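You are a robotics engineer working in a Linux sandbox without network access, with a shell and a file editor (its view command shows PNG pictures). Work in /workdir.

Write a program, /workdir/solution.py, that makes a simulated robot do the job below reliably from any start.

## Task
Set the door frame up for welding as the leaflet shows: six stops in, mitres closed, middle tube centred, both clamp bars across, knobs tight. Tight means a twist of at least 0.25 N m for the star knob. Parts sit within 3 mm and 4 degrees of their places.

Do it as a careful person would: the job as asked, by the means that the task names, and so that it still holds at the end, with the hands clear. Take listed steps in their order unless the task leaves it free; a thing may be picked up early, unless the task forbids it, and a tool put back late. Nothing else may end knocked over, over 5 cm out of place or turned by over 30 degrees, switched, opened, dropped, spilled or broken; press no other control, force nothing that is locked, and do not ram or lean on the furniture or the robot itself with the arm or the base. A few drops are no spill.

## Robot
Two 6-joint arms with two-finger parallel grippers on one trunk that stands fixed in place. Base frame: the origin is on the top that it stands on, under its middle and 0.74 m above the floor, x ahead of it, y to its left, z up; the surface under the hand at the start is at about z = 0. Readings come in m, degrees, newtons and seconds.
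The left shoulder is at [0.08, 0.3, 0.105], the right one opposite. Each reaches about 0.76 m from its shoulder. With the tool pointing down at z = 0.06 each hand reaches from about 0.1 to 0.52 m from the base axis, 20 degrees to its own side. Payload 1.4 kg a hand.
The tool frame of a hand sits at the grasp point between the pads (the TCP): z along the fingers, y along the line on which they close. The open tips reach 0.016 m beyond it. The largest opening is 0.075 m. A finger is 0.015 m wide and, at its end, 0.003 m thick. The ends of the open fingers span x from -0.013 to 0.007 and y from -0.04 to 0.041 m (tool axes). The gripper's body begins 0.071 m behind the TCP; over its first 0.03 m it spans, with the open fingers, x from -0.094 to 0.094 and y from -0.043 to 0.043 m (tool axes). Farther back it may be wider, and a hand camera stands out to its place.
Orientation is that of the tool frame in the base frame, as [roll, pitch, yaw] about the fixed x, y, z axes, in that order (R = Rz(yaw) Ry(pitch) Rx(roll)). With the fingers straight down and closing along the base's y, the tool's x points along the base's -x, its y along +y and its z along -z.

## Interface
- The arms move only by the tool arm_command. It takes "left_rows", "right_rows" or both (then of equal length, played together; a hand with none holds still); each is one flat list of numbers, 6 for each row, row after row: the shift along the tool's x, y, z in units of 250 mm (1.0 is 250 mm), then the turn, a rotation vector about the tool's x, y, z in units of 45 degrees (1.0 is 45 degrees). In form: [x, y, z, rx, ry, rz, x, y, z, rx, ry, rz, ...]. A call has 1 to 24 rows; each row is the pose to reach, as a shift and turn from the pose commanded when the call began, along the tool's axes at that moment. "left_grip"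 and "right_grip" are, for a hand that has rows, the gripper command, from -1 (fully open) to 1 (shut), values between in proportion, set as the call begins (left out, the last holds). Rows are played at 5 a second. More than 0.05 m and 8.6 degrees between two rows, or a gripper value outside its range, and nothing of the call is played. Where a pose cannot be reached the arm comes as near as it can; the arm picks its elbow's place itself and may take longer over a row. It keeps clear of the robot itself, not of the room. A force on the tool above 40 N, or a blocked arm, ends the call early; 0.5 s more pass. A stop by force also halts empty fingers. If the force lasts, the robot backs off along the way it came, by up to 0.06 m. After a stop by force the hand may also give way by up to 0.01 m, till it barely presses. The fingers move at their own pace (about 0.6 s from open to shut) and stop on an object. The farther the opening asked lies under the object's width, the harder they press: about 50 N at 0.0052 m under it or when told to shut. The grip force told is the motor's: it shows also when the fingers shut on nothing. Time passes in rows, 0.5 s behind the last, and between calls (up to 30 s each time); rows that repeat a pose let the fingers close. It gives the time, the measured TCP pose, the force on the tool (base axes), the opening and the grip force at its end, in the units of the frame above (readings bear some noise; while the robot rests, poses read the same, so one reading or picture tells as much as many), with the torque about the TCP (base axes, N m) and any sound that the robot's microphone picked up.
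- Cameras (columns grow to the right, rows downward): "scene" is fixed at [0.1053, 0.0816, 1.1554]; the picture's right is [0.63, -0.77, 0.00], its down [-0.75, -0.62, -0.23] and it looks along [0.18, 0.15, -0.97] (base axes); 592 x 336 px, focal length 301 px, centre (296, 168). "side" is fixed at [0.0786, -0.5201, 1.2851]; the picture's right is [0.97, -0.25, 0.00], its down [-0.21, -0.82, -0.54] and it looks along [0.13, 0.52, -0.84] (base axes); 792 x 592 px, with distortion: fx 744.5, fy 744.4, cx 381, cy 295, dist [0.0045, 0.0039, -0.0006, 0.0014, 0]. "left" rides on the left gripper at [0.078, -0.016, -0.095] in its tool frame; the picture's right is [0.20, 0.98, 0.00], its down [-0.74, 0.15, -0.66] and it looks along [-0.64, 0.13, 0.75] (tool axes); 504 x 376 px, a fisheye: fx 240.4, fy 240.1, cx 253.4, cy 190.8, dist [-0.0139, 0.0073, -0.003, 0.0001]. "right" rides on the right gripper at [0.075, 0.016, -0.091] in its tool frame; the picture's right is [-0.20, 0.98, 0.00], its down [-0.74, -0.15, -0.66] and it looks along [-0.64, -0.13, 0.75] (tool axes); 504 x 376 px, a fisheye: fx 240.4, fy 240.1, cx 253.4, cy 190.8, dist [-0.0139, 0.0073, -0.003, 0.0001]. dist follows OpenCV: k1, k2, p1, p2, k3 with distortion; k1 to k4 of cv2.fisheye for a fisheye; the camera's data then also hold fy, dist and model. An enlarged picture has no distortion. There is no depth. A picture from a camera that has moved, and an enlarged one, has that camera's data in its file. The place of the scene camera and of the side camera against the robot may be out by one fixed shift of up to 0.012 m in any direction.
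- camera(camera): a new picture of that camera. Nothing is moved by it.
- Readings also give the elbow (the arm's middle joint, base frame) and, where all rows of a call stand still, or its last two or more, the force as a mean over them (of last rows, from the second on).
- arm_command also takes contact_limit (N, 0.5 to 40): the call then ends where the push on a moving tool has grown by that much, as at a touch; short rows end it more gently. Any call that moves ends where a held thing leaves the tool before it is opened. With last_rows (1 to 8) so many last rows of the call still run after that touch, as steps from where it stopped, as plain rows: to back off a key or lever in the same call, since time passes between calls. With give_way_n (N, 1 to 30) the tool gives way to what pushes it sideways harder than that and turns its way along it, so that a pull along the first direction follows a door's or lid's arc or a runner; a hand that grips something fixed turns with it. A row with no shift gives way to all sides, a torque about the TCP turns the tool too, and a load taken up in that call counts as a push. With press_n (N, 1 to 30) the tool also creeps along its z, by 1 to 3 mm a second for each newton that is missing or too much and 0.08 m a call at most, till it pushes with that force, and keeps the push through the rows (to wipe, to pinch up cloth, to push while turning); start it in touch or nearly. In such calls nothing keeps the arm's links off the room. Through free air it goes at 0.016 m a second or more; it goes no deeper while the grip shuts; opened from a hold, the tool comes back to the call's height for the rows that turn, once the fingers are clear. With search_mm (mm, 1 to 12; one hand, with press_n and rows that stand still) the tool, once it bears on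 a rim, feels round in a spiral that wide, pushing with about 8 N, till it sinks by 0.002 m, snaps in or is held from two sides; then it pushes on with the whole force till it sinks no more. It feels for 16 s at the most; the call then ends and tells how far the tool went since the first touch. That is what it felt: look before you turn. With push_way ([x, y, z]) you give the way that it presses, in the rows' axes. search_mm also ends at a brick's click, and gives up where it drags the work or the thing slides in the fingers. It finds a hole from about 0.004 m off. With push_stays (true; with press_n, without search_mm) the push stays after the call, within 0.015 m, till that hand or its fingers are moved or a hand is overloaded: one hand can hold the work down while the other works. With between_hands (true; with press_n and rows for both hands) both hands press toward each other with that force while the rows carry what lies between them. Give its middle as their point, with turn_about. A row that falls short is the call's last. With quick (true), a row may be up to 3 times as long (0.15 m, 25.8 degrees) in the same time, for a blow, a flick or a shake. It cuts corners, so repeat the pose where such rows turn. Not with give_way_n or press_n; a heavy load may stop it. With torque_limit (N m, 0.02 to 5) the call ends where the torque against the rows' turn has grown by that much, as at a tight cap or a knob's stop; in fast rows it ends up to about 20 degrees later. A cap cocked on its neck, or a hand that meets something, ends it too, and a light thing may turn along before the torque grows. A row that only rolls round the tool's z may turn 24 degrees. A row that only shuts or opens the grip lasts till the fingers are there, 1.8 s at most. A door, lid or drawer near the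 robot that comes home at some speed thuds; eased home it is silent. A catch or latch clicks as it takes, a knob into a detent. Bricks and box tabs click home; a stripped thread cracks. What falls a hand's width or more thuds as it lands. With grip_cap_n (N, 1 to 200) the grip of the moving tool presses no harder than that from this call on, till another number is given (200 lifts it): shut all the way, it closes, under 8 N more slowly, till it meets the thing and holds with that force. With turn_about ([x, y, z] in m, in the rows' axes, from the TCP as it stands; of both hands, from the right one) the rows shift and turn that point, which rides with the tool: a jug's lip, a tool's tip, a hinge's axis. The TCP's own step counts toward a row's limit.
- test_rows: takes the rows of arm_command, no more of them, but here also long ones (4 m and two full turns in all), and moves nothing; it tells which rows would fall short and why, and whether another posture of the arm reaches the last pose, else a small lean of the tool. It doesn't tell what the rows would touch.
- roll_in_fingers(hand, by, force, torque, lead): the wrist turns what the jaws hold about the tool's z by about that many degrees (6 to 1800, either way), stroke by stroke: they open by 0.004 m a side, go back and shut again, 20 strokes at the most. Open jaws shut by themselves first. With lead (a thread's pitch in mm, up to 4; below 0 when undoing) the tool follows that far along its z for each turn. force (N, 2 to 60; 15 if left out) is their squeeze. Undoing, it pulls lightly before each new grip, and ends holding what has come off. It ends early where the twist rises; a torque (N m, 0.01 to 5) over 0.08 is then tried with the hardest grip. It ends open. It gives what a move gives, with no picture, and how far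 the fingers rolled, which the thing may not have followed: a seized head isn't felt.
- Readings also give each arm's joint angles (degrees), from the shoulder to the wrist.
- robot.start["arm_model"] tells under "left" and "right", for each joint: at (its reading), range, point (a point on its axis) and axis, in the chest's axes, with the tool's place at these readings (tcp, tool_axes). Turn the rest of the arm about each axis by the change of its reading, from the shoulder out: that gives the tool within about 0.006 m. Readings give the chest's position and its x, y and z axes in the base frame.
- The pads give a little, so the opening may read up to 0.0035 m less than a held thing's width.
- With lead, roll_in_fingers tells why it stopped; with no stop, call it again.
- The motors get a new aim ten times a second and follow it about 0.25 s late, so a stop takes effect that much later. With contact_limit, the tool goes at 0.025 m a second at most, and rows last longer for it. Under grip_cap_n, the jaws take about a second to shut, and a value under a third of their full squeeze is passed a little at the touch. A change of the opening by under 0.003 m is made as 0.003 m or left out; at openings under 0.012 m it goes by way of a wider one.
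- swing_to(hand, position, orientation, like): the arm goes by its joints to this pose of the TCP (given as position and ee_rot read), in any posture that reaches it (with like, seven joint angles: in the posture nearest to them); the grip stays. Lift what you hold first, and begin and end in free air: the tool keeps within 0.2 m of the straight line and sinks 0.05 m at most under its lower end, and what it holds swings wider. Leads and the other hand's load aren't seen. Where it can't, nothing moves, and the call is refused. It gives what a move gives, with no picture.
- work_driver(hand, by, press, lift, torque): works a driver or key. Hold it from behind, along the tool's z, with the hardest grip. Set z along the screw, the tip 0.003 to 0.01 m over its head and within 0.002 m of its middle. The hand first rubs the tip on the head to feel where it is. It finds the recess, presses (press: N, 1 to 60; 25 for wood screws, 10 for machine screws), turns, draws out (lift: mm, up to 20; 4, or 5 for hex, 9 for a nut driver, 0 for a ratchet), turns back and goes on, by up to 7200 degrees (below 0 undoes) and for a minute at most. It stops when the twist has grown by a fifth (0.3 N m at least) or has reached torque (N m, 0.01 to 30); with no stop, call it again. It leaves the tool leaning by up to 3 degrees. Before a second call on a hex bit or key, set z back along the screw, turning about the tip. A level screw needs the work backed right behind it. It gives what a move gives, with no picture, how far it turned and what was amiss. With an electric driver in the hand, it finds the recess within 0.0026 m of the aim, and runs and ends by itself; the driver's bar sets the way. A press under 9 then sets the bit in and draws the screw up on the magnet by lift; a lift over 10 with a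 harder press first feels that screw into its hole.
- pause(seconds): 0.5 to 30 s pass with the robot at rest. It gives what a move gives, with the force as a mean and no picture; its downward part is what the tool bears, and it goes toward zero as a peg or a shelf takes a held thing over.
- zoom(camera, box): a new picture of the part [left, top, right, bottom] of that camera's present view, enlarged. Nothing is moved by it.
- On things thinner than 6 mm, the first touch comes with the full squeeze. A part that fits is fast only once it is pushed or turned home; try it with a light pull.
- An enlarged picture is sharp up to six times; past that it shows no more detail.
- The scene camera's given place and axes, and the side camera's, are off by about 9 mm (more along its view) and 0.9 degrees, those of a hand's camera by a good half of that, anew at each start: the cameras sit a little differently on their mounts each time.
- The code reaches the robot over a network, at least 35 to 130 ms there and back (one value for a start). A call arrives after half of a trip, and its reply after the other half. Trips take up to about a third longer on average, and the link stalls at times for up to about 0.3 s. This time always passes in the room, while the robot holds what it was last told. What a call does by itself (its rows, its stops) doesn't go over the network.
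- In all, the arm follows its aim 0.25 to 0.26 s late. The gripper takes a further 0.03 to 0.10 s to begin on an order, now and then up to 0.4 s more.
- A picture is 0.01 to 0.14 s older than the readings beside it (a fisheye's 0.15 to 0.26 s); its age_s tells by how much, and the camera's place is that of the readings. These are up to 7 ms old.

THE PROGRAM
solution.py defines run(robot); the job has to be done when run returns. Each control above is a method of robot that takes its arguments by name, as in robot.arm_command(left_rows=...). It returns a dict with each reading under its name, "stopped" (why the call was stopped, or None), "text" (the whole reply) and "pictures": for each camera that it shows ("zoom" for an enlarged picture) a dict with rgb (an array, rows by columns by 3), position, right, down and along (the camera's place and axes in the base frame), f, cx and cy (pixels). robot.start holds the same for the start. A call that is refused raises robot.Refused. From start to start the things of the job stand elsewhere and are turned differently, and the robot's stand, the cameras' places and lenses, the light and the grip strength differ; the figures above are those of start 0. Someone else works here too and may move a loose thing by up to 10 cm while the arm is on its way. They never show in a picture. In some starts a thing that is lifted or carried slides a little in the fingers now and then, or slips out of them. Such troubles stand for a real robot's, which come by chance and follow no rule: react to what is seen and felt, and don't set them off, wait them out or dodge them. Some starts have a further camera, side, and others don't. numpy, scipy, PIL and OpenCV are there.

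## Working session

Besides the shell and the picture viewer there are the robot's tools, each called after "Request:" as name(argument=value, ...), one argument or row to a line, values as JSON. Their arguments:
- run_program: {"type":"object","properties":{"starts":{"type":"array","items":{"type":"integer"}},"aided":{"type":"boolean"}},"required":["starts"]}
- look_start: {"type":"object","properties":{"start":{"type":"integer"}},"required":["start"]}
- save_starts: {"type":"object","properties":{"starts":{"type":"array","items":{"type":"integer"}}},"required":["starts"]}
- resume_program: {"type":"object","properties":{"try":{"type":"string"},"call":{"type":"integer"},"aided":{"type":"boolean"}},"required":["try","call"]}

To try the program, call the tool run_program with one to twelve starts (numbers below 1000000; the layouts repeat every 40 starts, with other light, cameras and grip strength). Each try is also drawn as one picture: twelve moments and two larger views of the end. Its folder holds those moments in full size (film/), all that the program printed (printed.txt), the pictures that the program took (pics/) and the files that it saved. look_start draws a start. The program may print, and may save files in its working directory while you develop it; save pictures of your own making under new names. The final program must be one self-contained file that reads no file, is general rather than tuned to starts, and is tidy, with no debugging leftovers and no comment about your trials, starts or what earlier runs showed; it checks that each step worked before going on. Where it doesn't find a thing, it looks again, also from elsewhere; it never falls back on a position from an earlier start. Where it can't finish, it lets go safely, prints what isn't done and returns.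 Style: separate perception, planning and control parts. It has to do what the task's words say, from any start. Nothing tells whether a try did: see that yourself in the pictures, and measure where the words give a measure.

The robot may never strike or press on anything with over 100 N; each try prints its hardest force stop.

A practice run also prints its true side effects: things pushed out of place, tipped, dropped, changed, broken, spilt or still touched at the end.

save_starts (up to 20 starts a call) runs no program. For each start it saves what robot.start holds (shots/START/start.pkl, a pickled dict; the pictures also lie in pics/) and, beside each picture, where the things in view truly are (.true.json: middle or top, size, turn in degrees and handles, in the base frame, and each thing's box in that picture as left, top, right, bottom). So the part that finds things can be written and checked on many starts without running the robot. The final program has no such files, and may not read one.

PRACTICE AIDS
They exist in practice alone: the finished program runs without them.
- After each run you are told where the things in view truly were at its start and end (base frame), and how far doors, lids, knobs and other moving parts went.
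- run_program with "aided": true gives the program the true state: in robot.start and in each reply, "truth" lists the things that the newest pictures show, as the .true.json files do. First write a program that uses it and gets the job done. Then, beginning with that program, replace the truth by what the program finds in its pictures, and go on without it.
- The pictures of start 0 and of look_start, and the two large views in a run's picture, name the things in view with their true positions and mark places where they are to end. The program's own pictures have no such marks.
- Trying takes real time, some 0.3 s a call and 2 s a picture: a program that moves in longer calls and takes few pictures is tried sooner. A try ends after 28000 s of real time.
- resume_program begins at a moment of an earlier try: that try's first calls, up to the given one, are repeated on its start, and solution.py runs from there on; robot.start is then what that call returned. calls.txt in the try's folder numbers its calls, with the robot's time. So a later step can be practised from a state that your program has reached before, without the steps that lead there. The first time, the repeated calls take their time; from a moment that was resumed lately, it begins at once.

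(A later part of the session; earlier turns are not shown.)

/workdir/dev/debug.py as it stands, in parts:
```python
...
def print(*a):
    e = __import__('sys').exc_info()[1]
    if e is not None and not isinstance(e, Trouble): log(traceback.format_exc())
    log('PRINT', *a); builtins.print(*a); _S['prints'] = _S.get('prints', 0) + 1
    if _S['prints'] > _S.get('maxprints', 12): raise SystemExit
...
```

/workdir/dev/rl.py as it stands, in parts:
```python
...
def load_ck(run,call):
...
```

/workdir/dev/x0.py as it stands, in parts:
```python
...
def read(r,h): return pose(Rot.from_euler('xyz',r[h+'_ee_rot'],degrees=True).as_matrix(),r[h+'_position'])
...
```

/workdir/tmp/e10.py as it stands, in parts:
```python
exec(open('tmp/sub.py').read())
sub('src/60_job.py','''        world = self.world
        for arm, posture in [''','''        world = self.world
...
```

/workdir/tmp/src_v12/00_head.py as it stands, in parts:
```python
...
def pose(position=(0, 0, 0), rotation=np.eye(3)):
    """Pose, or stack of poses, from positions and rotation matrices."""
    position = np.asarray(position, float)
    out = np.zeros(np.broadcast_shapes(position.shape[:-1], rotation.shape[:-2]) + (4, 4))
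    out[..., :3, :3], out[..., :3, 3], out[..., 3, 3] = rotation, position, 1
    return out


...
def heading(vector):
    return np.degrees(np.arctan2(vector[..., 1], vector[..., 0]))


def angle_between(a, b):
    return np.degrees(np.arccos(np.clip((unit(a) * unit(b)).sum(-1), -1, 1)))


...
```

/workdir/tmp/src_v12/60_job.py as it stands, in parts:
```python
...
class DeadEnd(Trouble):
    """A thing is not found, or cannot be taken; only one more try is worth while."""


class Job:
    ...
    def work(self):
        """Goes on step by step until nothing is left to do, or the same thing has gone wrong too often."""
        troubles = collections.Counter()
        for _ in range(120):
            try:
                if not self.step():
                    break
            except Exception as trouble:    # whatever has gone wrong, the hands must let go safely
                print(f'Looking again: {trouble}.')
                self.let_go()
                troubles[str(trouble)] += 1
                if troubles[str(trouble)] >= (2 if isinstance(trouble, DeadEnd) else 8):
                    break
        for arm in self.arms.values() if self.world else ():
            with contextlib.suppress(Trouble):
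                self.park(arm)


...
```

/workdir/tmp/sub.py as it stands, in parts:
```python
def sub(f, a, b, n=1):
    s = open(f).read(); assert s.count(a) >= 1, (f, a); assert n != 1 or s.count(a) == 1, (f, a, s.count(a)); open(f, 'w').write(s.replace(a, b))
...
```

```bash
cd /workdir; cat > tmp/t147.py <<'E'
exec(open('/workdir/dev/rl.py').read())
np.set_printoptions(linewidth=200,suppress=True,precision=1)
for c in (600,667,683):
    w,ms,st=load_ck('056_start147',c)
    print(c,[(p.kind.name,p.seat,(p.position*1e3).round().tolist(),round(heading(p.pose[:3,0])),round(angle_between(p.pose[:3,2],Z)),getattr(p,'share',None)) for p in w.parts if p.kind.name=='short tube'])
    print([ (p.kind.name,(p.position*1e3).round().tolist()) for p in w.parts if not p.seat])
    print({k:v for k,v in vars(w).items() if k in('dismissed','doubts','failures','sought')})
E
python3 tmp/t147.py; cat src/25_world.py; cat src/34_survey.py
```

```text
600 [('short tube', None, [176.0, 549.0, 10.0], -126, 0, None), ('short tube', None, [740.0, 336.0, 10.0], 90, 90, None)]
[('short tube', [176.0, 549.0, 10.0]), ('short tube', [740.0, 336.0, 10.0]), ('middle tube', [330.0, 681.0, 10.0]), ('clamp bar', [498.0, -106.0, 6.0]), ('clamp bar', [524.0, -247.0, 6.0]), ('star knob', [488.0, 155.0, 14.0]), ('star knob', [115.0, 90.0, 14.0])]
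{'failures': [], 'sought': set()}
667 [('short tube', 'column F', [354.0, 151.0, 34.0], 179, 0, None), ('short tube', None, [740.0, 336.0, 10.0], 90, 90, None)]
[('short tube', [740.0, 336.0, 10.0]), ('middle tube', [330.0, 681.0, 10.0]), ('clamp bar', [498.0, -106.0, 6.0]), ('clamp bar', [524.0, -247.0, 6.0]), ('star knob', [488.0, 155.0, 14.0]), ('star knob', [115.0, 90.0, 14.0])]
{'failures': [], 'sought': set()}
683 [('short tube', 'column F', [354.0, 151.0, 34.0], 179, 0, None), ('short tube', None, [292.0, 516.0, 10.0], -79, 0, None)]
[('middle tube', [330.0, 681.0, 10.0]), ('clamp bar', [498.0, -106.0, 6.0]), ('clamp bar', [524.0, -247.0, 6.0]), ('star knob', [488.0, 155.0, 14.0]), ('star knob', [115.0, 90.0, 14.0]), ('short tube', [292.0, 516.0, 10.0])]
{'failures': [], 'sought': set()}
# ======================================================================================
# Model of the workplace
# ======================================================================================

class Part(Body):
    """A loose part; seat names its place on the plate once it is there."""

    def __init__(self, kind, at):
        super().__init__(kind.shape, at)
        self.kind, self.seat = kind, None
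        self.askew = False      # whether it lies so far out of its seat that its edges do not show there

    @property
    def core(self):
        return apply(self.pose, self.kind.core[None])[0]

    @property
    def perched(self):
        """Whether it lies on something else than the table."""
        corners = self.corners
        low = corners[corners[:, 2] < 3 * MM] - self.position
        return not len(low) or (low @ unit(low.mean(0) * [1, 1, 0])).min() > 0.02

    @property
    def overturned(self):
        """Whether it lies on a wrong one of its long faces or, if it is round, stands on its head."""
        return self.kind.rolls and abs(self.pose[2, 1]) > 0.7 if self.kind.long else self.pose[2, 2] < -0.7

    @property
    def on_edge(self):
        """Whether it stands in none of the ways in which it can rest."""
        return all(abs(rest[2, 2] - self.pose[2, 2]) > 0.1 for rest, _ in self.kind.rests)


def misfit(kind, at, seat):
    """How far the worse end of a part lies from its place in a seat, in the best of its twin poses."""
    ends = np.outer([-1, 1], X) * (kind.patch[0] - kind.patch[1]) / 2 + 5 * MM * Z
    return norm(apply(at @ kind.twins, ends) - apply(seat, ends)).max(1).min()


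class World:
    """What has been found on the table so far."""

    def __init__(self, plate):
        self.plate = Body(PLATE, plate)
        self.rack, self.leaflet, self.wall = None, None, None
        self.table = plate[:2, 3] + oblong(-0.25, 0.25, -0.45, 0.45)    # an outline
        self.parts = []
        self.settings = collections.Counter()   # how often each kind was set down in each of its seats
        self.tight = set()                      # the seats whose knobs are tight
        self.in_the_way = set()                 # seated parts that may have kept another from going in
        self.failures = []                      # hands, each with a tool pose that came to nothing
        self.empty_places = []                  # where parts were seen that a hand did not find or could not take
        self.sought = set()                     # the kinds of which the hands' cameras found no more

    @property
    def studs(self):
        return [Body(STUD, self.plate.pose @ pose(at)) for at in STUDS]

    def bodies(self, without=None):
        known = [self.plate, *self.studs, self.rack, self.leaflet, self.wall, POLE, *self.parts]
        return [body for body in known if body is not None and body is not without]

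    def of_kind(self, kind):
        return [part for part in self.parts if part.kind is kind]

    def loose(self, kind=None):
        return [part for part in self.parts if not part.seat and kind in (None, part.kind)]

    def open_seats(self, kind):
        taken = [part.seat for part in self.of_kind(kind)]
        return {name: at for name, at in dict(STEPS)[kind].items() if name not in taken}

    @property
    def due(self):
        """The kind whose turn it is; None once all seats are taken."""
        return next(filter(self.open_seats, KINDS), None)

    def seat_pose(self, kind, name):
        return self.plate.pose @ dict(STEPS)[kind][name]

    def dismiss(self, part, doubts=1):
        """Forgets a part. A place that has been doubted twice is left to the hands' cameras."""
        self.parts.remove(part)
        self.empty_places += [part.position] * doubts

    def is_dismissed(self, part):
        return sum(norm(part.position - place) < 0.01 for place in self.empty_places) >= 2

    def note_jam(self, kind):
        """A tube that does not go in may be kept out by one that stands off its stops."""
        if kind.colour == 'steel':
            self.in_the_way = {part for part in self.of_kind(LONG_TUBE) if part.seat and self.misfit(part) > 0.7 * MM}

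    def misfit(self, part):
        return misfit(part.kind, part.pose, self.seat_pose(part.kind, part.seat))

    def is_over_plate(self, part):
        return self.plate.top_over(part.corners).max() > 0.8 * PLATE_TOP

    def is_covered(self, part):
        """Whether a seated part lies on it."""
        higher = [other for other in self.parts if other.seat and other.bottom > part.position[2]]
        return any(part.top_over(other.corners).any() for other in higher)

    def ground_under(self, points):
        """The height of what a part could lie on at the places of some points."""
        middle, drilled = points.mean(0), [(self.plate, HOLES), (self.rack, RACK_HOLES)]
        ground = np.zeros(len(points))
        for body, holes in drilled + [(part, None) for part in self.parts]:
            if body is not None and norm(body.position - middle) < body.shape.reach + norm(points - middle).max():
                solid = holes is None or nearest(points, apply(body.pose, holes))[1] > 8 * MM
                ground = np.maximum(ground, body.top_over(points) * solid)
        return ground

    def laid_down(self, shape, at):
        """How a shape comes to rest when it is lowered from a level pose; what it barely touches does not hold it."""
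        levers = shape.skin @ at[:3, :3].T
        ground = np.min([self.ground_under(at[:3, 3] + levers + shift) for shift in at_height(ring(2.5 * MM, 4), 0)], 0)
        needed = ground - levers[:, 2]
        height, slope = needed.max(), np.zeros(2)
        if np.ptp(ground) > 3 * MM:
            lifts = np.c_[np.ones(len(levers)), levers[:, :2]]
            lowest = linprog([1, 0, 0], -lifts, -needed, bounds=[(0, 1), (-0.7, 0.7), (-0.7, 0.7)]).x
            if lowest[0] < height - 2 * MM:
                height, slope = lowest[0], lowest[1:]
        tilt = turn(unit(np.cross([*slope, 0], Z)), np.degrees(np.arctan(norm(slope))))
        return pose([*at[:2, 3], height], tilt[:3, :3] @ at[:3, :3])

    def room_on_table(self, point):
        return cv2.pointPolygonTest(self.table.astype(np.float32), (float(point[0]), float(point[1])), True)


def clearance(points, bodies, limit=0.02):
    """How far points lie from the nearest body, up to a limit."""
    flat = points.reshape(-1, 3)
    low, high, out = flat.min(0) - limit, flat.max(0) + limit, np.full(len(flat), limit)
    for body in bodies:
        corners = body.corners
        if (corners.max(0) > low).all() and (corners.min(0) < high).all():
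            out = np.minimum(out, body.distance(flat, limit))
    return out.reshape(points.shape[:-1])


# ---- finding things on the table

def ramp(values, start, end):
    return np.clip((values - start) / (end - start), 0, 1).astype(np.float32)


class TableMap:
    """A view laid flat on a level just over the table, with its colours told apart against the wood's."""
    CELL, LEVEL = 2 * MM, 0.02
    LOW, HIGH = np.array([-0.1, -1.05]), np.array([0.95, 1.05])

    def __init__(self, view, table, slant=65):
        self.view = view
        xs, ys = (np.arange(low, high, self.CELL) for low, high in zip(self.LOW, self.HIGH))
        self.points = at_height(lattice(xs, ys), self.LEVEL).reshape(len(xs), len(ys), 3)
        pixels = view.pixels(self.points)
        self.seen = view.shows(pixels) & (angle_between(view.eye - self.points, Z) < slant)
        tone = np.log(sample(cv2.GaussianBlur(view.rgb.astype(np.float32), (0, 0), 0.8), pixels) + 8)
        tone = tone @ np.array([[1, 0, 1 / 3], [-1, 1, 1 / 3], [0, -1, 1 / 3]], np.float32)
        self.on_table = self.inside(self.flattened(at_height(table, 0))) & self.seen
        usual = np.median(tone[self.on_table], 0) if self.on_table.any() else 0
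        self.red, self.yellow, self.light = np.moveaxis(tone - usual, -1, 0)
        self.wood = self.seen & (abs(self.red) < 0.07) & (abs(self.yellow) < 0.1)

    def flattened(self, points):
        """Where on the map's level some points show."""
        eye = self.view.eye
        return eye + (points - eye) * (self.LEVEL - eye[2]) / np.minimum(points[:, 2:] - eye[2], -0.02)

    def inside(self, outline):
        cells = np.clip((outline[:, :2] - self.LOW) / self.CELL, -1e4, 1e4)[:, ::-1].round().astype(np.int32)
        return cv2.fillConvexPoly(np.zeros(self.seen.shape, np.uint8), cv2.convexHull(cells), 1) > 0

    def covered_by(self, bodies):
        """The cells that show the bodies."""
        covered = np.zeros_like(self.seen)
        for body in bodies:
            for solid in body.shape.solids:
                covered |= self.inside(self.flattened(apply(body.pose, solid.corners)))
        return covered

    def against(self, values, body):
        """Which cells show a body, and how far the cell values lie over what is usual on it."""
        cells = self.covered_by([body] if body else []) & self.seen
        return cells, values - (np.median(values[cells]) if cells.any() else 0)

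    def colour(self, name, world):
        """How much each cell has of a colour. Steel and dark things on the plate show only by their brightness."""
        if name == 'brass':
            return ramp(self.yellow, 0.08, 0.22)
        if name == 'red':
            return ramp(self.red, 0.15, 0.3)
        on_plate, lighter = self.against(self.light, world.plate)
        on_rack, yellower = self.against(self.yellow, world.rack)
        grey = np.where(on_rack, ramp(yellower, -0.05, -0.11), ramp(self.yellow, -0.08, -0.17))
        grey *= ramp(self.red, 0.05, -0.03)
        if name == 'steel':
            return grey * np.where(on_plate, ramp(lighter, 0.05, 0.25), ramp(self.light, -0.45, -0.15))
        return grey * np.where(on_plate, ramp(lighter, -0.08, -0.25), ramp(self.light, 0.05, -0.15))

    def colour_of(self, part, world, others):
        """How much of its kind's colour shows at a part's place, where no higher part covers it."""
        higher = [other for other in world.parts if other.position[2] > part.position[2] + 5 * MM]
        cells = self.covered_by([part]) & ~self.covered_by([*others, *higher]) & self.seen
        return np.percentile(self.colour(part.kind.colour, world)[cells], 60) if cells.any() else 0

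    def match(self, values, patches, yaws):
        """Correlates cell values with weighted oblongs at several yaws. Returns the best score and yaw of each cell."""
        half = int(max(abs(outline).max() for outline, _ in patches) * 1.1 / self.CELL) + 12
        scores = np.full(values.shape, -1, np.float32)
        best = np.zeros_like(scores)
        for yaw in yaws:
            kernel = np.zeros((2 * half + 1, 2 * half + 1), np.float32)
            for outline, weight in patches:
                corners = (apply(turn(Z, yaw), at_height(outline, 0))[:, 1::-1] / self.CELL + half) * 16
                patch = cv2.fillConvexPoly(0 * kernel, corners.round().astype(np.int32), 1, shift=4)
                kernel += weight * patch / patch.sum()
            score = cv2.filter2D(values, -1, kernel, borderType=cv2.BORDER_CONSTANT)
            best, scores = np.where(score > scores, yaw, best), np.maximum(score, scores)
        return scores, best


def find_table(flat, plate):
    """The outline of the wood round the plate."""
    wood = cv2.morphologyEx(flat.wood.astype(np.uint8), cv2.MORPH_OPEN, np.ones((9, 9), np.uint8))
    _, labels = cv2.connectedComponents(wood)
    near = (norm(flat.points - plate.position) < 0.35) & (wood > 0)
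    cells = np.isin(labels, np.flatnonzero(np.bincount(labels[near]) > 1000))
    points = flat.view.on_level(flat.view.pixels(flat.points[cells]), 0)
    return cv2.convexHull(points[:, :2].astype(np.float32))[:, 0].astype(float)


def find_leaflet(flat, world):
    """The leaflet, by the lower edge of its board on the wood; None if it does not show."""
    paper = np.where(flat.covered_by(world.bodies()) | ~flat.seen, 0.3, ~flat.wood).astype(np.float32)
    patches = [(oblong(5, 45, -200, 200), 1), (oblong(-30, -15, -200, 200), -0.4),
               (oblong(-15, 10, 220, 240), -0.3), (oblong(-15, 10, -240, -220), -0.3)]
    scores, yaws = flat.match(paper, [(outline * MM, weight) for outline, weight in patches], np.arange(-40, 41, 2.5))
    cell = np.unravel_index((scores * flat.on_table * (flat.points[..., 0] > 0.3)).argmax(), scores.shape)
    leaflet = Body(LEAFLET, pose(at_height(flat.points[cell][:2], 0)) @ turn(Z, yaws[cell]))
    leaflet.pose, _ = fit_body(leaflet, [flat.view], [8 * MM, 8 * MM, 0, 0, 0, 1.5], world.bodies())
    return leaflet if scores[cell] > 0.55 else None


def fit_any_way(part, views, spread, others, axes=np.eye(3), searches=1):
    """Like fit_body, but a part that rolls and does not fit well is also tried on its other faces."""
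    best = fit_body(part, views, spread, others, axes, searches)
    needed = best[1] + 0.08
    for roll in range(90, 360 // len(part.kind.twins), 90) if part.kind.rolls and needed < 0.9 else ():
        at = part.pose @ turn(X, roll)
        at = at @ turn(Y, 180 * (at[2, 2] < -0.5))
        at = raised(at, part.bottom - Body(part.shape, at).bottom)
        fit = fit_body(Part(part.kind, at), views, spread, others, axes, searches)
        if fit[1] > needed:
            best, needed = fit, fit[1]
    return best


def fit_anew(part, view, others):
    """Looks farther round for a part on the table, and for a round one in each of the ways that it may lie."""
    kind, spread = part.kind, [8 * MM, 8 * MM, 6 * MM, 0, 0, 8]
    fits = [fit_any_way(part, [view], spread, others, searches=5)]
    for rest, turns in () if kind.long else kind.rests:
        for way in turn(Z, turns) @ rest:
            start = pose((part.core - Part(kind, way).core) * [1, 1, 0]) @ way
            place, share = fit_body(Part(kind, start), [view], spread, others, searches=2)
            fits.append((place, share - 0.08))
    return max(fits, key=lambda fit: fit[1])


def fit_under_hand(part, view, others, over_plate):
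    """Fits a part in a hand's view. Over the plate the camera's height is known well, elsewhere only roughly."""
    spread = [4 * MM, 4 * MM, 5 * MM, 6, 6, 4] if part.perched else [4 * MM, 4 * MM, 3 * MM, 0, 0, 3]
    found, share = fit_any_way(part, [view], spread, others, searches=3)
    if share < 0.5 and not part.perched:
        anew = fit_anew(part, view, others)
        found, share = anew if anew[1] > max(share + 0.05, 0.43) else (found, share)
    if part.kind.colour == 'steel':     # rounded edges can make a tube look farther off than it is
        bottom, sight = Body(part.shape, found).bottom, found[:3, 3] - view.eye
        if over_plate and bottom < min(part.bottom, PLATE_TOP) - 2 * MM:
            return fit_any_way(part, [view], [4 * MM, 4 * MM, MM, 0, 0, 3], others, searches=3)
        found = pose(sight / sight[2] * max(part.bottom - bottom - 5 * MM, 0)) @ found
    return found, share


def fit_lengthwise(part, share, views, others):
    """Looks far along a long part, since its sides fit their edges however far it has slid."""
    place, better = fit_body(part, views, [15 * MM, MM, 0, 0, 0, 0.5], others, part.pose[:3, :3], searches=3)
    has_slid = better > share + 0.04 and norm(place[:3, 3] - part.position) > 4 * MM
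    return (place, better) if has_slid else (part.pose, share)


def identify(kind, views, point, yaw, world, others):
    """Tries each way that a part may lie at a point seen in the views. Returns the best part and its share of edges."""
    eye, best, found = views[0].eye, 0, (None, 0)
    for index, (rest, turns) in enumerate(kind.rests):
        for extra in turns:
            part = Part(kind, rest)
            for _ in range(3):
                height = part.position[2]
                spot = eye + (point - eye) * (height + 6 * MM - eye[2]) / (point[2] - eye[2])
                part.pose = world.laid_down(kind.shape, pose(spot) @ turn(Z, yaw + extra) @ rest)
                if abs(part.position[2] - height) < 3 * MM:
                    break
            swing = 10 if len(turns) > 2 else 2.5 * (kind is not STOP)
            part.pose, share = fit_body(part, views, [4 * MM, 4 * MM, 0.5 * MM, 0, 0, swing], others)
            score = (share - 0.25) * unhidden(part, views, others) - 0.05 * bool(index)
            if kind is KNOB and part.overturned:    # from above it has all the edges of an upright one, and more
                score += 0.13
            if score > best:
                best, found = score, (part, share)
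    return found


def find_parts(flat, world, kind, count, others, enlarge, least=0.4):
    """Looks for a count of new parts of a kind. Returns all that show a least share of their edges, the surest first.

    The function enlarge gives sharper views of some points.
    """
    alike = [body for body in world.bodies(world.plate) if body is not world.rack
             and (kind.colour != 'red' or body not in world.parts or body.kind is kind)]
    free = flat.on_table & ~flat.covered_by(alike) & ~grey_dilation(flat.covered_by(others), 9)
    values = flat.colour(kind.colour, world) * free
    x, y = kind.patch / 2 - MM
    gap, rim = (12 * MM if x > y else 5 * MM), 5 * MM
    patches = [(oblong(-x, x, -y, y), 1), (oblong(x + gap, x + gap + rim, -y, y), -0.35),
               (oblong(-x - gap - rim, -x - gap, -y, y), -0.35),
               (oblong(-x, x, y + rim, y + 2 * rim), -0.25), (oblong(-x, x, -y - 2 * rim, -y - rim), -0.25)]
    scores, yaws = flat.match(values, patches, np.arange(0, 180, 4) if x > y else (0, 45))
    near_plate = grey_dilation(flat.covered_by([world.plate]), 15)
    scores = (scores > 0.25) * (scores + 0.6 * ~near_plate)     # its holes and shadows mislead, so it comes last
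    found, sure = [], 0
    for tried in range(count + 14):
        cell = np.unravel_index(scores.argmax(), scores.shape)
        if not scores[cell] or (sure >= count and tried >= count + 3):
            break
        around = oblong(-x - 2 * y, x + 2 * y, -2 * y, 2 * y) if x > y else ring(2 * y)
        around = apply(pose(flat.points[cell]) @ turn(Z, yaws[cell]), at_height(around, 0))
        part, share = identify(kind, enlarge(around), flat.points[cell], yaws[cell], world, [*others, *world.bodies()])
        if share > least and clearance(part.position, world.parts) > 4 * MM:
            found.append((2 * share + scores[cell], part))
            sure += share > 0.55
        scores[flat.inside(around)] = 0
    return [part for _, part in sorted(found, key=lambda entry: -entry[0])]


def find_furniture(view):
    """The world without its loose parts; corrects the view's camera by the plate. None if the plate does not show."""
    plate = find_drilled(view, PLATE, HOLES, PLATE_TOP)
    if plate is None:
        return None
    world = World(plate.pose)
    align_on_plate([view], world, 0.01, 0.6, searches=1)
    world.rack = find_drilled(view, RACK, RACK_HOLES, RACK_TOP, [world.plate])
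    world.table = find_table(TableMap(view, world.table), world.plate)
    world.leaflet = find_leaflet(TableMap(view, world.table), world)
    world.wall = Body(WALL, pose(world.table[:, 0].max() * X))
    return world


def check_seats(views, flat, world, others):
    """Measures how the parts sit in their seats, forgets those that are gone or askew and notes those that have come.

    A part that has only fallen about into a seat counts as loose; a knob, which may have caught its thread, does not.
    """
    align_on_plate(views, world, 1 * MM, 0.05, others)
    spreads = {STOP: [MM, MM, 0, 0, 0, 0], KNOB: [MM, MM, 3 * MM, 0, 0, 15]}
    for kind, seats in STEPS:
        known = {part.seat: part for part in world.of_kind(kind)}
        spread = spreads.get(kind, [2 * MM, 2 * MM, 0, 0, 0, 1.5])
        for name in seats:
            if name not in known and len(world.of_kind(kind)) == len(seats):
                continue
            seat = world.seat_pose(kind, name)
            part = known.get(name) or Part(kind, seat)
            around = [*others, *world.bodies(part)]
            place, share = (fit_body if name in known else fit_any_way)(part, views, spread, around, seat[:3, :3])
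            if kind.long and share > 0.4:
                place, share = fit_lengthwise(Part(kind, place), share, views, around)
            colour = flat.colour_of(Part(kind, place), world, others)
            if name not in known and share > 0.5 and colour > 0.5:
                was_set = world.settings[kind, name] and place[:3, 1] @ seat[:3, 1] > 0.5
                part.seat = name if was_set or kind is KNOB else None
                world.parts.append(part)
            elif name in known and unhidden(part, views, around) > 0.3:
                part.askew = kind.long and share <= 0.4
                if share + colour < 0.75 or (part.askew and not world.is_covered(part)):
                    world.parts.remove(part)
            if share > 0.4:
                part.pose = place if kind is not STOP else seat


def update_parts(view, world, others, enlarge):
    """Forgets the parts that are no longer where they were, and looks for all that are missing."""
    for part in world.loose():
        around = [*others, *world.bodies(part)]
        if unhidden(part, [view], around) > 0.5:
            place, share = fit_body(part, [view], [1.5 * MM, 1.5 * MM, 0, 0, 0, 1.5], around)
            if share < 0.42:    # it may have rolled a little, or be known only from a hand's camera
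                views = enlarge(part.corners)
                place, share = fit_any_way(part, views, [5 * MM, 5 * MM, 0, 0, 0, 4], around, searches=3)
                if share < 0.5:
                    world.parts.remove(part)
            part.pose = place
    flat = TableMap(view, world.table)
    if world.settings or world.failures:
        frame = apply(world.plate.pose, at_height(oblong(-0.088, 0.088, -0.138, 0.138), 0.015))
        check_seats(enlarge(frame), flat, world, others)
    for kind, seats in STEPS:
        missing = len(seats) - len(world.of_kind(kind))
        if missing > 0:
            found = find_parts(flat, world, kind, missing, others, enlarge)
            world.parts += [part for part in found if not world.is_dismissed(part)][:missing]
```

```bash
cd /workdir; cat > tmp/e1.py <<'E'
exec(open('tmp/sub.py').read())
sub('src/60_job.py','"""A thing is not found, or cannot be taken; only one more try is worth while."""','"""A thing is not found, or cannot be taken; few more tries are worth while."""')
sub('src/60_job.py','(2 if isinstance(trouble, DeadEnd) else 8)','(3 if isinstance(trouble, DeadEnd) else 8)')
E
python3 tmp/e1.py; cat tmp/sub.py; diff -r src tmp/src_v12; cat src/*.py > solution.py; awk 'length>120' solution.py; python3 -m pyflakes solution.py 2>&1 | head; grep -n -i "truth\|debug\|open(\|pickle\|imwrite\|print(" solution.py; cat src/00_head.py
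```

```text
def sub(f, a, b, n=1):
    s = open(f).read(); assert s.count(a) >= 1, (f, a); assert n != 1 or s.count(a) == 1, (f, a, s.count(a)); open(f, 'w').write(s.replace(a, b))
def between(f, a, b, new):
    s = open(f).read(); i = s.index(a); j = s.index(b, i); open(f, 'w').write(s[:i] + new + s[j:])
diff -r src/60_job.py tmp/src_v12/60_job.py
6c6
<     """A thing is not found, or cannot be taken; few more tries are worth while."""
---
>     """A thing is not found, or cannot be taken; only one more try is worth while."""
383c383
<                 if troubles[str(trouble)] >= (3 if isinstance(trouble, DeadEnd) else 8):
---
>                 if troubles[str(trouble)] >= (2 if isinstance(trouble, DeadEnd) else 8):
python3.13: No module named pyflakes
2371:                print(f'Looking again: {trouble}.')
2398:    print('Not done: ' + '; '.join(left) + '.' if left else 'The door frame is set up.')
"""Sets a door frame up on a welding plate: stops, frame tubes, middle tube, clamp bars, knobs.

Lengths are in metres, joint angles in degrees, poses are 4 x 4 matrices in the base frame.
The parts of this file: geometry, models of the things and of the robot, perception,
planning, control, and the job that puts them to use.
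"""
import collections
import contextlib
import functools
import itertools

import cv2
import numpy as np
from scipy.ndimage import grey_dilation
from scipy.optimize import linprog
from scipy.spatial import ConvexHull
from scipy.spatial.transform import Rotation

MM = 0.001
X, Y, Z = np.eye(3)


class Trouble(Exception):
    """A step did not work; the job looks again and tries anew."""


# ======================================================================================
# Geometry
# ======================================================================================

def pose(position=(0, 0, 0), rotation=np.eye(3)):
    """Pose, or stack of poses, from positions and rotation matrices."""
    position = np.asarray(position, float)
    out = np.zeros(np.broadcast_shapes(position.shape[:-1], rotation.shape[:-2]) + (4, 4))
    out[..., :3, :3], out[..., :3, 3], out[..., 3, 3] = rotation, position, 1
    return out


def turn(axis, degrees):
    """Pose, or stack of poses, that turns about a unit axis through the origin."""
    angle = np.radians(np.asarray(degrees, float))[..., None, None]
    cross = np.cross(np.eye(3), axis)
    return pose(rotation=np.eye(3) + np.sin(angle) * cross + (1 - np.cos(angle)) * cross @ cross)


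def inverse(T):
    back = np.swapaxes(T[..., :3, :3], -1, -2)
    return pose(-(back @ T[..., :3, 3:])[..., 0], back)


def apply(T, points):
    """Points (n x 3) carried by a pose, or by each of a stack of poses."""
    return points @ np.swapaxes(T[..., :3, :3], -1, -2) + T[..., None, :3, 3]


def small_move(step):
    """Pose from a shift and a rotation vector in radians."""
    return pose(step[:3], cv2.Rodrigues(np.array(step[3:6], float))[0])


def as_step(T):
    """Shift and rotation vector of a pose, or of a stack of poses."""
    return np.concatenate([T[..., :3, 3], Rotation.from_matrix(T[..., :3, :3]).as_rotvec()], -1)


def raised(T, height):
    return pose(np.multiply.outer(height, Z)) @ T


def norm(vectors):
    return np.linalg.norm(vectors, axis=-1)


def unit(vectors):
    return vectors / (norm(vectors)[..., None] + 1e-12)


def heading(vector):
    return np.degrees(np.arctan2(vector[..., 1], vector[..., 0]))


def angle_between(a, b):
    return np.degrees(np.arccos(np.clip((unit(a) * unit(b)).sum(-1), -1, 1)))


def nearest(points, others):
    """For each point the nearest of the others, seen from above, and its distance."""
    distance = norm(points[:, None, :2] - others[:, :2])
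    return distance.argmin(1), distance.min(1)


def ring(radius, count=32):
    angle = np.arange(count) * 2 * np.pi / count
    return radius * np.stack([np.cos(angle), np.sin(angle)], 1)


def at_height(outline, z):
    outline = np.asarray(outline, float)
    return np.concatenate([outline, np.full(outline.shape[:-1] + (1,), z)], -1)


def lattice(*ranges):
    """All combinations of the given values, one to a row."""
    return np.stack(np.meshgrid(*ranges, indexing='ij'), -1).reshape(-1, len(ranges)).astype(float)
```

```bash
cd /workdir; cat src/50_control.py
```

```text
# ======================================================================================
# Control
# ======================================================================================

class Stopped(Trouble):
    """The robot ended a move early."""


def fewest_joints(J, error, scatter):
    """Joint changes that take most of an error away, using no joint whose scatter costs more than it gains."""
    best = (np.inf, None)
    for used in itertools.product((False, True), repeat=6):
        part = J * used
        change = np.linalg.solve(part.T @ part + 0.5 * np.eye(6), part.T @ error)
        effort = 0.4 * ((part * scatter) ** 2).sum() + 0.1 * sum(used) + 0.5 * change @ change
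        cost = ((error - part @ change) ** 2).sum() + effort
        if any(used) and cost < best[0]:
            best = (cost, change)
    return best[1]


class Arm:
    """Drives one arm by its joints and makes up for their friction and backlash.

    A joint trails its command by a lag that depends on the way it last moved, and the link
    trails the motor by the backlash. Joint angles in and out of this class are the links'.
    """
    LAG = np.array([[-0.42, -1.25, -1.40, -1.35, -1.0, -0.75], [0.42, 1.15, 0.90, 1.30, 1.0, 0.75]])
    BACKLASH = np.array([0.135, 0.07, 0.04, 0.07, 0.15, 0.065])
    BREAKAWAY = np.array([0.25, 0.35, 0.30, 0.35, 0.30, 0.25])      # what a pulse needs beyond the lag
    SCATTER = np.array([0.10, 0.20, 0.27, 0.20, 0.10, 0.10])        # how far a pulse misses its aim
    REST = 0.75                                                     # share of the lag kept at rest
    ROW_SHIFT, ROW_TURN = 0.042, np.radians(7.8)

    def __init__(self, robot, hand):
        self.robot, self.hand = robot, hand
        self.read, self.play = np.zeros(6), np.zeros(6)     # the motors' angles, and the links' against them
        self._take(robot.start)
        self.eye = View(robot.start['pictures'][hand])
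        self.model = ArmModel(hand, inverse(self.read_pose) @ self.eye.given, self.permits)
        self.lag, self.breakaway = self.LAG.copy(), np.tile(self.BREAKAWAY, (2, 1))
        self.way, self.command, self.first_posture = np.ones(6), self.read, self.read
        self.load = None            # the part in the fingers
        self.held = None            # its pose in the tool frame

    # ---- state

    def _take(self, reply):
        rotation = Rotation.from_euler('xyz', reply[self.hand + '_ee_rot'], degrees=True).as_matrix()
        self.read_pose = pose(reply[self.hand + '_position'], rotation)
        read = joint_angles(self.hand, self.read_pose)
        if not np.isfinite(read).all():
            read = np.delete(np.array(reply[self.hand + '_joint angles'], float), 2)
        self.read, self.play = read, np.clip(self.play - 0.7 * (read - self.read), -self.BACKLASH, self.BACKLASH)
        self.width, self.twist = reply[self.hand + '_width'], abs(reply[self.hand + '_ft_torque'][2])

    @property
    def q(self):
        return self.read + self.play

    @property
    def tool(self):
        return self.model.tool(self.q)

    @property
    def load_pose(self):
        return self.tool @ self.held

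    @property
    def holding(self):
        return self.load is not None and self.width > 0.006

    @property
    def parked(self):
        return abs(self.q - PARKED).max() < 4

    @property
    def fingers(self):
        return Body(finger_shape(round(self.width / MM)), self.tool)

    @staticmethod
    def _friction(q):
        """How the friction scales with the posture: the shoulder's grows with the reach."""
        scale = np.ones(6)
        scale[1] = 0.5 + 0.66 * np.sin(np.radians(q[1])) + 0.35 * np.sin(np.radians(q[1] + q[2] - ELBOW_BEND))
        return np.maximum(scale, 0.5)

    def _command_for(self, q, share=1.0):
        lag = np.where(self.way > 0, self.lag[1], self.lag[0]) * self._friction(q)
        return q + self.BACKLASH * self.way + share * lag

    # ---- calls

    def anchor(self):
        """Commands the arm to where it is, so that it is known from where the relative rows count."""
        q = self.command = np.clip(self.read, JOINT_MIN + 1, JOINT_MAX - 1)
        T = tool_pose(self.hand, q)
        with contextlib.suppress(self.robot.Refused):
            self._take(self.robot.swing_to(
                hand=self.hand, position=T[:3, 3].tolist(), like=np.insert(q, 2, 0).tolist(),
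                orientation=Rotation.from_matrix(T[:3, :3]).as_euler('xyz', degrees=True).tolist()))

    def _rows(self, commands):
        steps = as_step(inverse(tool_pose(self.hand, self.command)) @ tool_pose(self.hand, commands))
        for before, rotation in zip(steps[:, 3:], steps[1:, 3:]):
            if norm(rotation - before) > np.pi:     # keeps the turns counting on past half a circle
                rotation -= 2 * np.pi * unit(rotation)
        return {self.hand + '_rows': (steps / np.repeat([0.25, np.pi / 4], 3)).ravel().tolist()}

    def _send(self, commands, **options):
        """Plays joint commands as rows, split where a row or a call would be too long."""
        joints = [self.command]
        for q in np.clip(commands, JOINT_MIN + 0.3, JOINT_MAX - 0.3):
            for count in itertools.count(1):
                between = np.linspace(joints[-1], q, count + 1)
                T = tool_pose(self.hand, between)
                steps = as_step(inverse(T[:-1]) @ T[1:])
                if norm(steps[:, :3]).max() < self.ROW_SHIFT and norm(steps[:, 3:]).max() < self.ROW_TURN:
                    break
            joints += list(between[1:])
        joints = np.array(joints[1:])
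        for batch in np.array_split(joints, -(-len(joints) // 18)):
            try:
                reply = self.robot.arm_command(**self._rows(batch), **options)
            except self.robot.Refused as refusal:
                raise Trouble('a move was refused') from refusal
            self._take(reply)
            self.command = batch[-1]
            if reply['stopped'] or 'out of reach' in reply['text']:
                self.anchor()
            if reply['stopped']:
                raise Stopped(reply['stopped'])
            if 'would meet' in reply['text']:
                raise Trouble('the robot is in its own way')

    def permits(self, path):
        """Asks the robot, without moving, whether it would let the arm go through some postures."""
        legs = np.diff(np.r_[[self.q], path], axis=0)
        lengths = abs(legs).max(1) + 1e-6
        counts = 1 + (lengths / lengths.sum() * (24 - len(legs))).astype(int)
        commands = np.concatenate([np.linspace(end - leg, end, count + 1)[1:] + np.clip(4 * leg, *1.3 * self.LAG)
                                   for end, leg, count in zip(path, legs, counts)])
        try:
            reply = self.robot.test_rows(**self._rows(np.clip(commands, JOINT_MIN + 1, JOINT_MAX - 1)))
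        except self.robot.Refused:
            return True
        return 'would meet' not in reply['text']

    # ---- moves

    def follow(self, path, free=True, **options):
        """Moves through joint angles; in free air the joints' lags are learnt from the outcome."""
        last, command, commands, travel = self.q, self.command, [], np.zeros(6)
        for q in path:
            moving, before = abs(q - last) > 0.08, self.way
            self.way = np.where(moving, np.sign(q - last), self.way)
            if (self.way != before).any() or not commands:
                commands.append(np.where(moving & ((self.way != before) | (not commands)),
                                         self._command_for(last, self.REST), command))
            command = np.where(moving, self._command_for(q), command)
            commands.append(command)
            travel = travel * (self.way == before) + moving * abs(q - last)
            last = np.where(moving, q, last)
        self._send(commands + [command], **options)
        self.play = np.where(travel > 0.6, -self.BACKLASH * self.way, self.play)
        if free:
            seen = (self.command - self.read) / self._friction(self.read)
            for joint in np.flatnonzero(travel > 0.8):
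                side = int(self.way[joint] > 0)
                usual = self.LAG[side, joint]
                self.lag[side, joint] += 0.3 * (np.clip(seen[joint], usual - 0.8, usual + 0.8) - self.lag[side, joint])

    def move_to(self, tool, step=0.012, **options):
        self.follow(straight(self.model, self.tool, tool, step), **options)

    def rise(self):
        """Goes straight up to the hover, as far as the arm reaches."""
        path = self.model.solve(raised(self.tool, np.linspace(0, HOVER, 5)[1:]))
        self.follow(path[np.isfinite(path).all(1)])

    def angle_about(self, axis, tool):
        """How far the tool has gone clockwise from a pose about the z of another."""
        return -heading((inverse(axis) @ self.tool @ inverse(tool) @ axis)[:3, 0])

    def circle(self, axis, tool, angle, step=4, **options):
        """Goes round the z of one pose until the tool stands clockwise by an angle from another."""
        now = self.angle_about(axis, tool)
        angles = np.linspace(now, angle, int(abs(angle - now) / step) + 2)[1:]
        path = self.model.solve(axis @ turn(Z, -angles) @ inverse(axis) @ tool)
        if not np.isfinite(path).all():
            raise Trouble('a place is out of reach')
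        self.follow(path, **options)

    def nudge(self, change):
        """Moves joints by fractions of a degree: a short pulse breaks each loose, friction stops it."""
        before, moving = self.q, change != 0
        self.way = np.where(moving, np.sign(change), self.way)
        side, joints = (self.way > 0).astype(int), np.arange(6)
        rest = np.where(moving, self._command_for(before, self.REST), self.command)
        pulse = self._command_for(before + 1.2 * change) + self.way * self.breakaway[side, joints]
        after = self._command_for(before + change, self.REST)
        self._send([rest, np.where(moving, pulse, rest), np.where(moving, after, rest)])
        short = (change - (self.q - before)) * self.way
        self.breakaway[side, joints] += moving * np.clip(0.6 * short, -0.15, 0.15)
        self.breakaway = np.clip(self.breakaway, -0.3, 0.9)

    def settle(self, target, point=None, shift=0.5 * MM, height=MM, lean=0.6, spin=0.4, rounds=20, sight=None):
        """Brings the tool to a pose, judged at a point that rides with it. Tells whether it got there.

        The function sight, if given, corrects the arm's model before the pose counts as reached.
        """
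        point = target[:3, 3] if point is None else point
        scale, confirmed = np.array([shift, shift, height, lean, lean, spin]), sight is None
        for _ in range(rounds):
            wanted = target @ inverse(self.tool)
            here = apply(inverse(wanted), point[None])[0]
            error = np.r_[point - here, np.degrees(as_step(wanted)[3:])] / scale
            if max(norm(error[:2]), abs(error[2]), norm(error[3:5]), abs(error[5])) > 1:
                J = self.model.jacobian(self.q, here) / scale[:, None]
                self.nudge(np.clip(fewest_joints(J, error, self.SCATTER), -2, 2))
                confirmed = sight is None
            elif confirmed:
                return True
            else:
                sight()
                confirmed = True
        return False

    def carry_to(self, at, step=0.012, **options):
        self.move_to(at @ inverse(self.held), step, **options)

    def settle_load(self, at, **precision):
        return self.settle(at @ inverse(self.held), at[:3, 3], **precision)

    def set_opening(self, opening, rows=4, **options):
        self._send([self.command] * rows, **{self.hand + '_grip': 1 - 2 * min(opening / FULL_OPENING, 1)}, **options)

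    def grip(self, part, hold):
        """Shuts the fingers on a part, which they centre and turn to lie along them."""
        self.set_opening(0)
        self.load = part
        off = as_step(inverse(self.tool) @ part.pose @ hold.grasp)
        self.held = small_move(off * [1, 0, 1, 0, 1, 0]) @ inverse(hold.grasp)
        if abs(self.width + 1.5 * MM - hold.width) > 6 * MM:
            self.release(hold.opening, part.pose)
            raise Trouble(f'the fingers missed a {part.kind.name}')

    def release(self, opening, at):
        self.load.pose, self.load = at, None
        self.set_opening(opening)

    # ---- pictures

    def look(self, points=None, margin=0):
        """A picture from the hand: the whole, or enlarged round some points."""
        camera = self.eye.camera = self.tool @ self.model.mount
        if points is None:
            picture = self.robot.camera(camera=self.hand)['pictures'][self.hand]
        else:
            pixels, border = self.eye.pixels(points), margin / self.eye.pixel_size(points).mean()
            low = np.clip(pixels.min(0) - border, 0, self.eye.size - 20)
            high = np.clip(pixels.max(0) + border, low + 20, self.eye.size)
            picture = self.robot.zoom(camera=self.hand, box=[*map(float, low), *map(float, high)])['pictures']['zoom']
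        return View(picture, camera)


class FixedCamera:
    """Takes enlarged pictures with a camera that overlooks the table."""

    def __init__(self, robot, name):
        self.robot, self.name, self.eye = robot, name, View(robot.start['pictures'][name])

    def _zoom(self, corner, size):
        return self.robot.zoom(camera=self.name, box=np.r_[corner, corner + size].tolist())['pictures']['zoom']

    def overview(self, tiles=3):
        """A sharp picture of all that it sees."""
        whole, size = self.robot.camera(camera=self.name)['pictures'][self.name], self.eye.size / tiles
        pictures = [self._zoom(corner * size, size) for corner in lattice(range(tiles), range(tiles))]
        return View(stitch(whole, pictures, tiles), self.eye.camera)

    def close_ups(self, points):
        """The sharpest pictures that it gives of some points, in tiles."""
        pixels, size = self.eye.pixels(points), self.eye.size / 6
        counts = np.minimum(np.ceil(np.ptp(pixels, axis=0) / size), 6).astype(int)
        first = np.clip((pixels.min(0) + pixels.max(0) - counts * size) / 2, 0, self.eye.size - counts * size)
        corners = first + lattice(*map(range, counts)) * size
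        return [View(self._zoom(corner, size), self.eye.camera) for corner in corners]
```

```bash
cd /workdir; python3 - <<'E'
import ast,re,collections
s=open('solution.py').read();t=ast.parse(s)
defs=set()
for n in ast.walk(t):
    if isinstance(n,(ast.FunctionDef,ast.ClassDef)): defs.add(n.name)
    elif isinstance(n,ast.Attribute) and isinstance(n.ctx,ast.Store): defs.add(n.attr)
    elif isinstance(n,ast.Name) and isinstance(n.ctx,ast.Store): defs.add(n.id)
    elif isinstance(n,ast.alias): defs.add(n.asname or n.name)
use=collections.Counter()
for n in ast.walk(t):
    if isinstance(n,ast.Name) and isinstance(n.ctx,ast.Load): use[n.id]+=1
    if isinstance(n,ast.Attribute) and isinstance(n.ctx,ast.Load): use[n.attr]+=1
print([d for d in defs if not use[d]])
E
cp -r src tmp/src_v13; md5sum solution.py
```

```text
['run', '_']
d67c6e9af40c94d39fdbf1fe93e48877  solution.py
```

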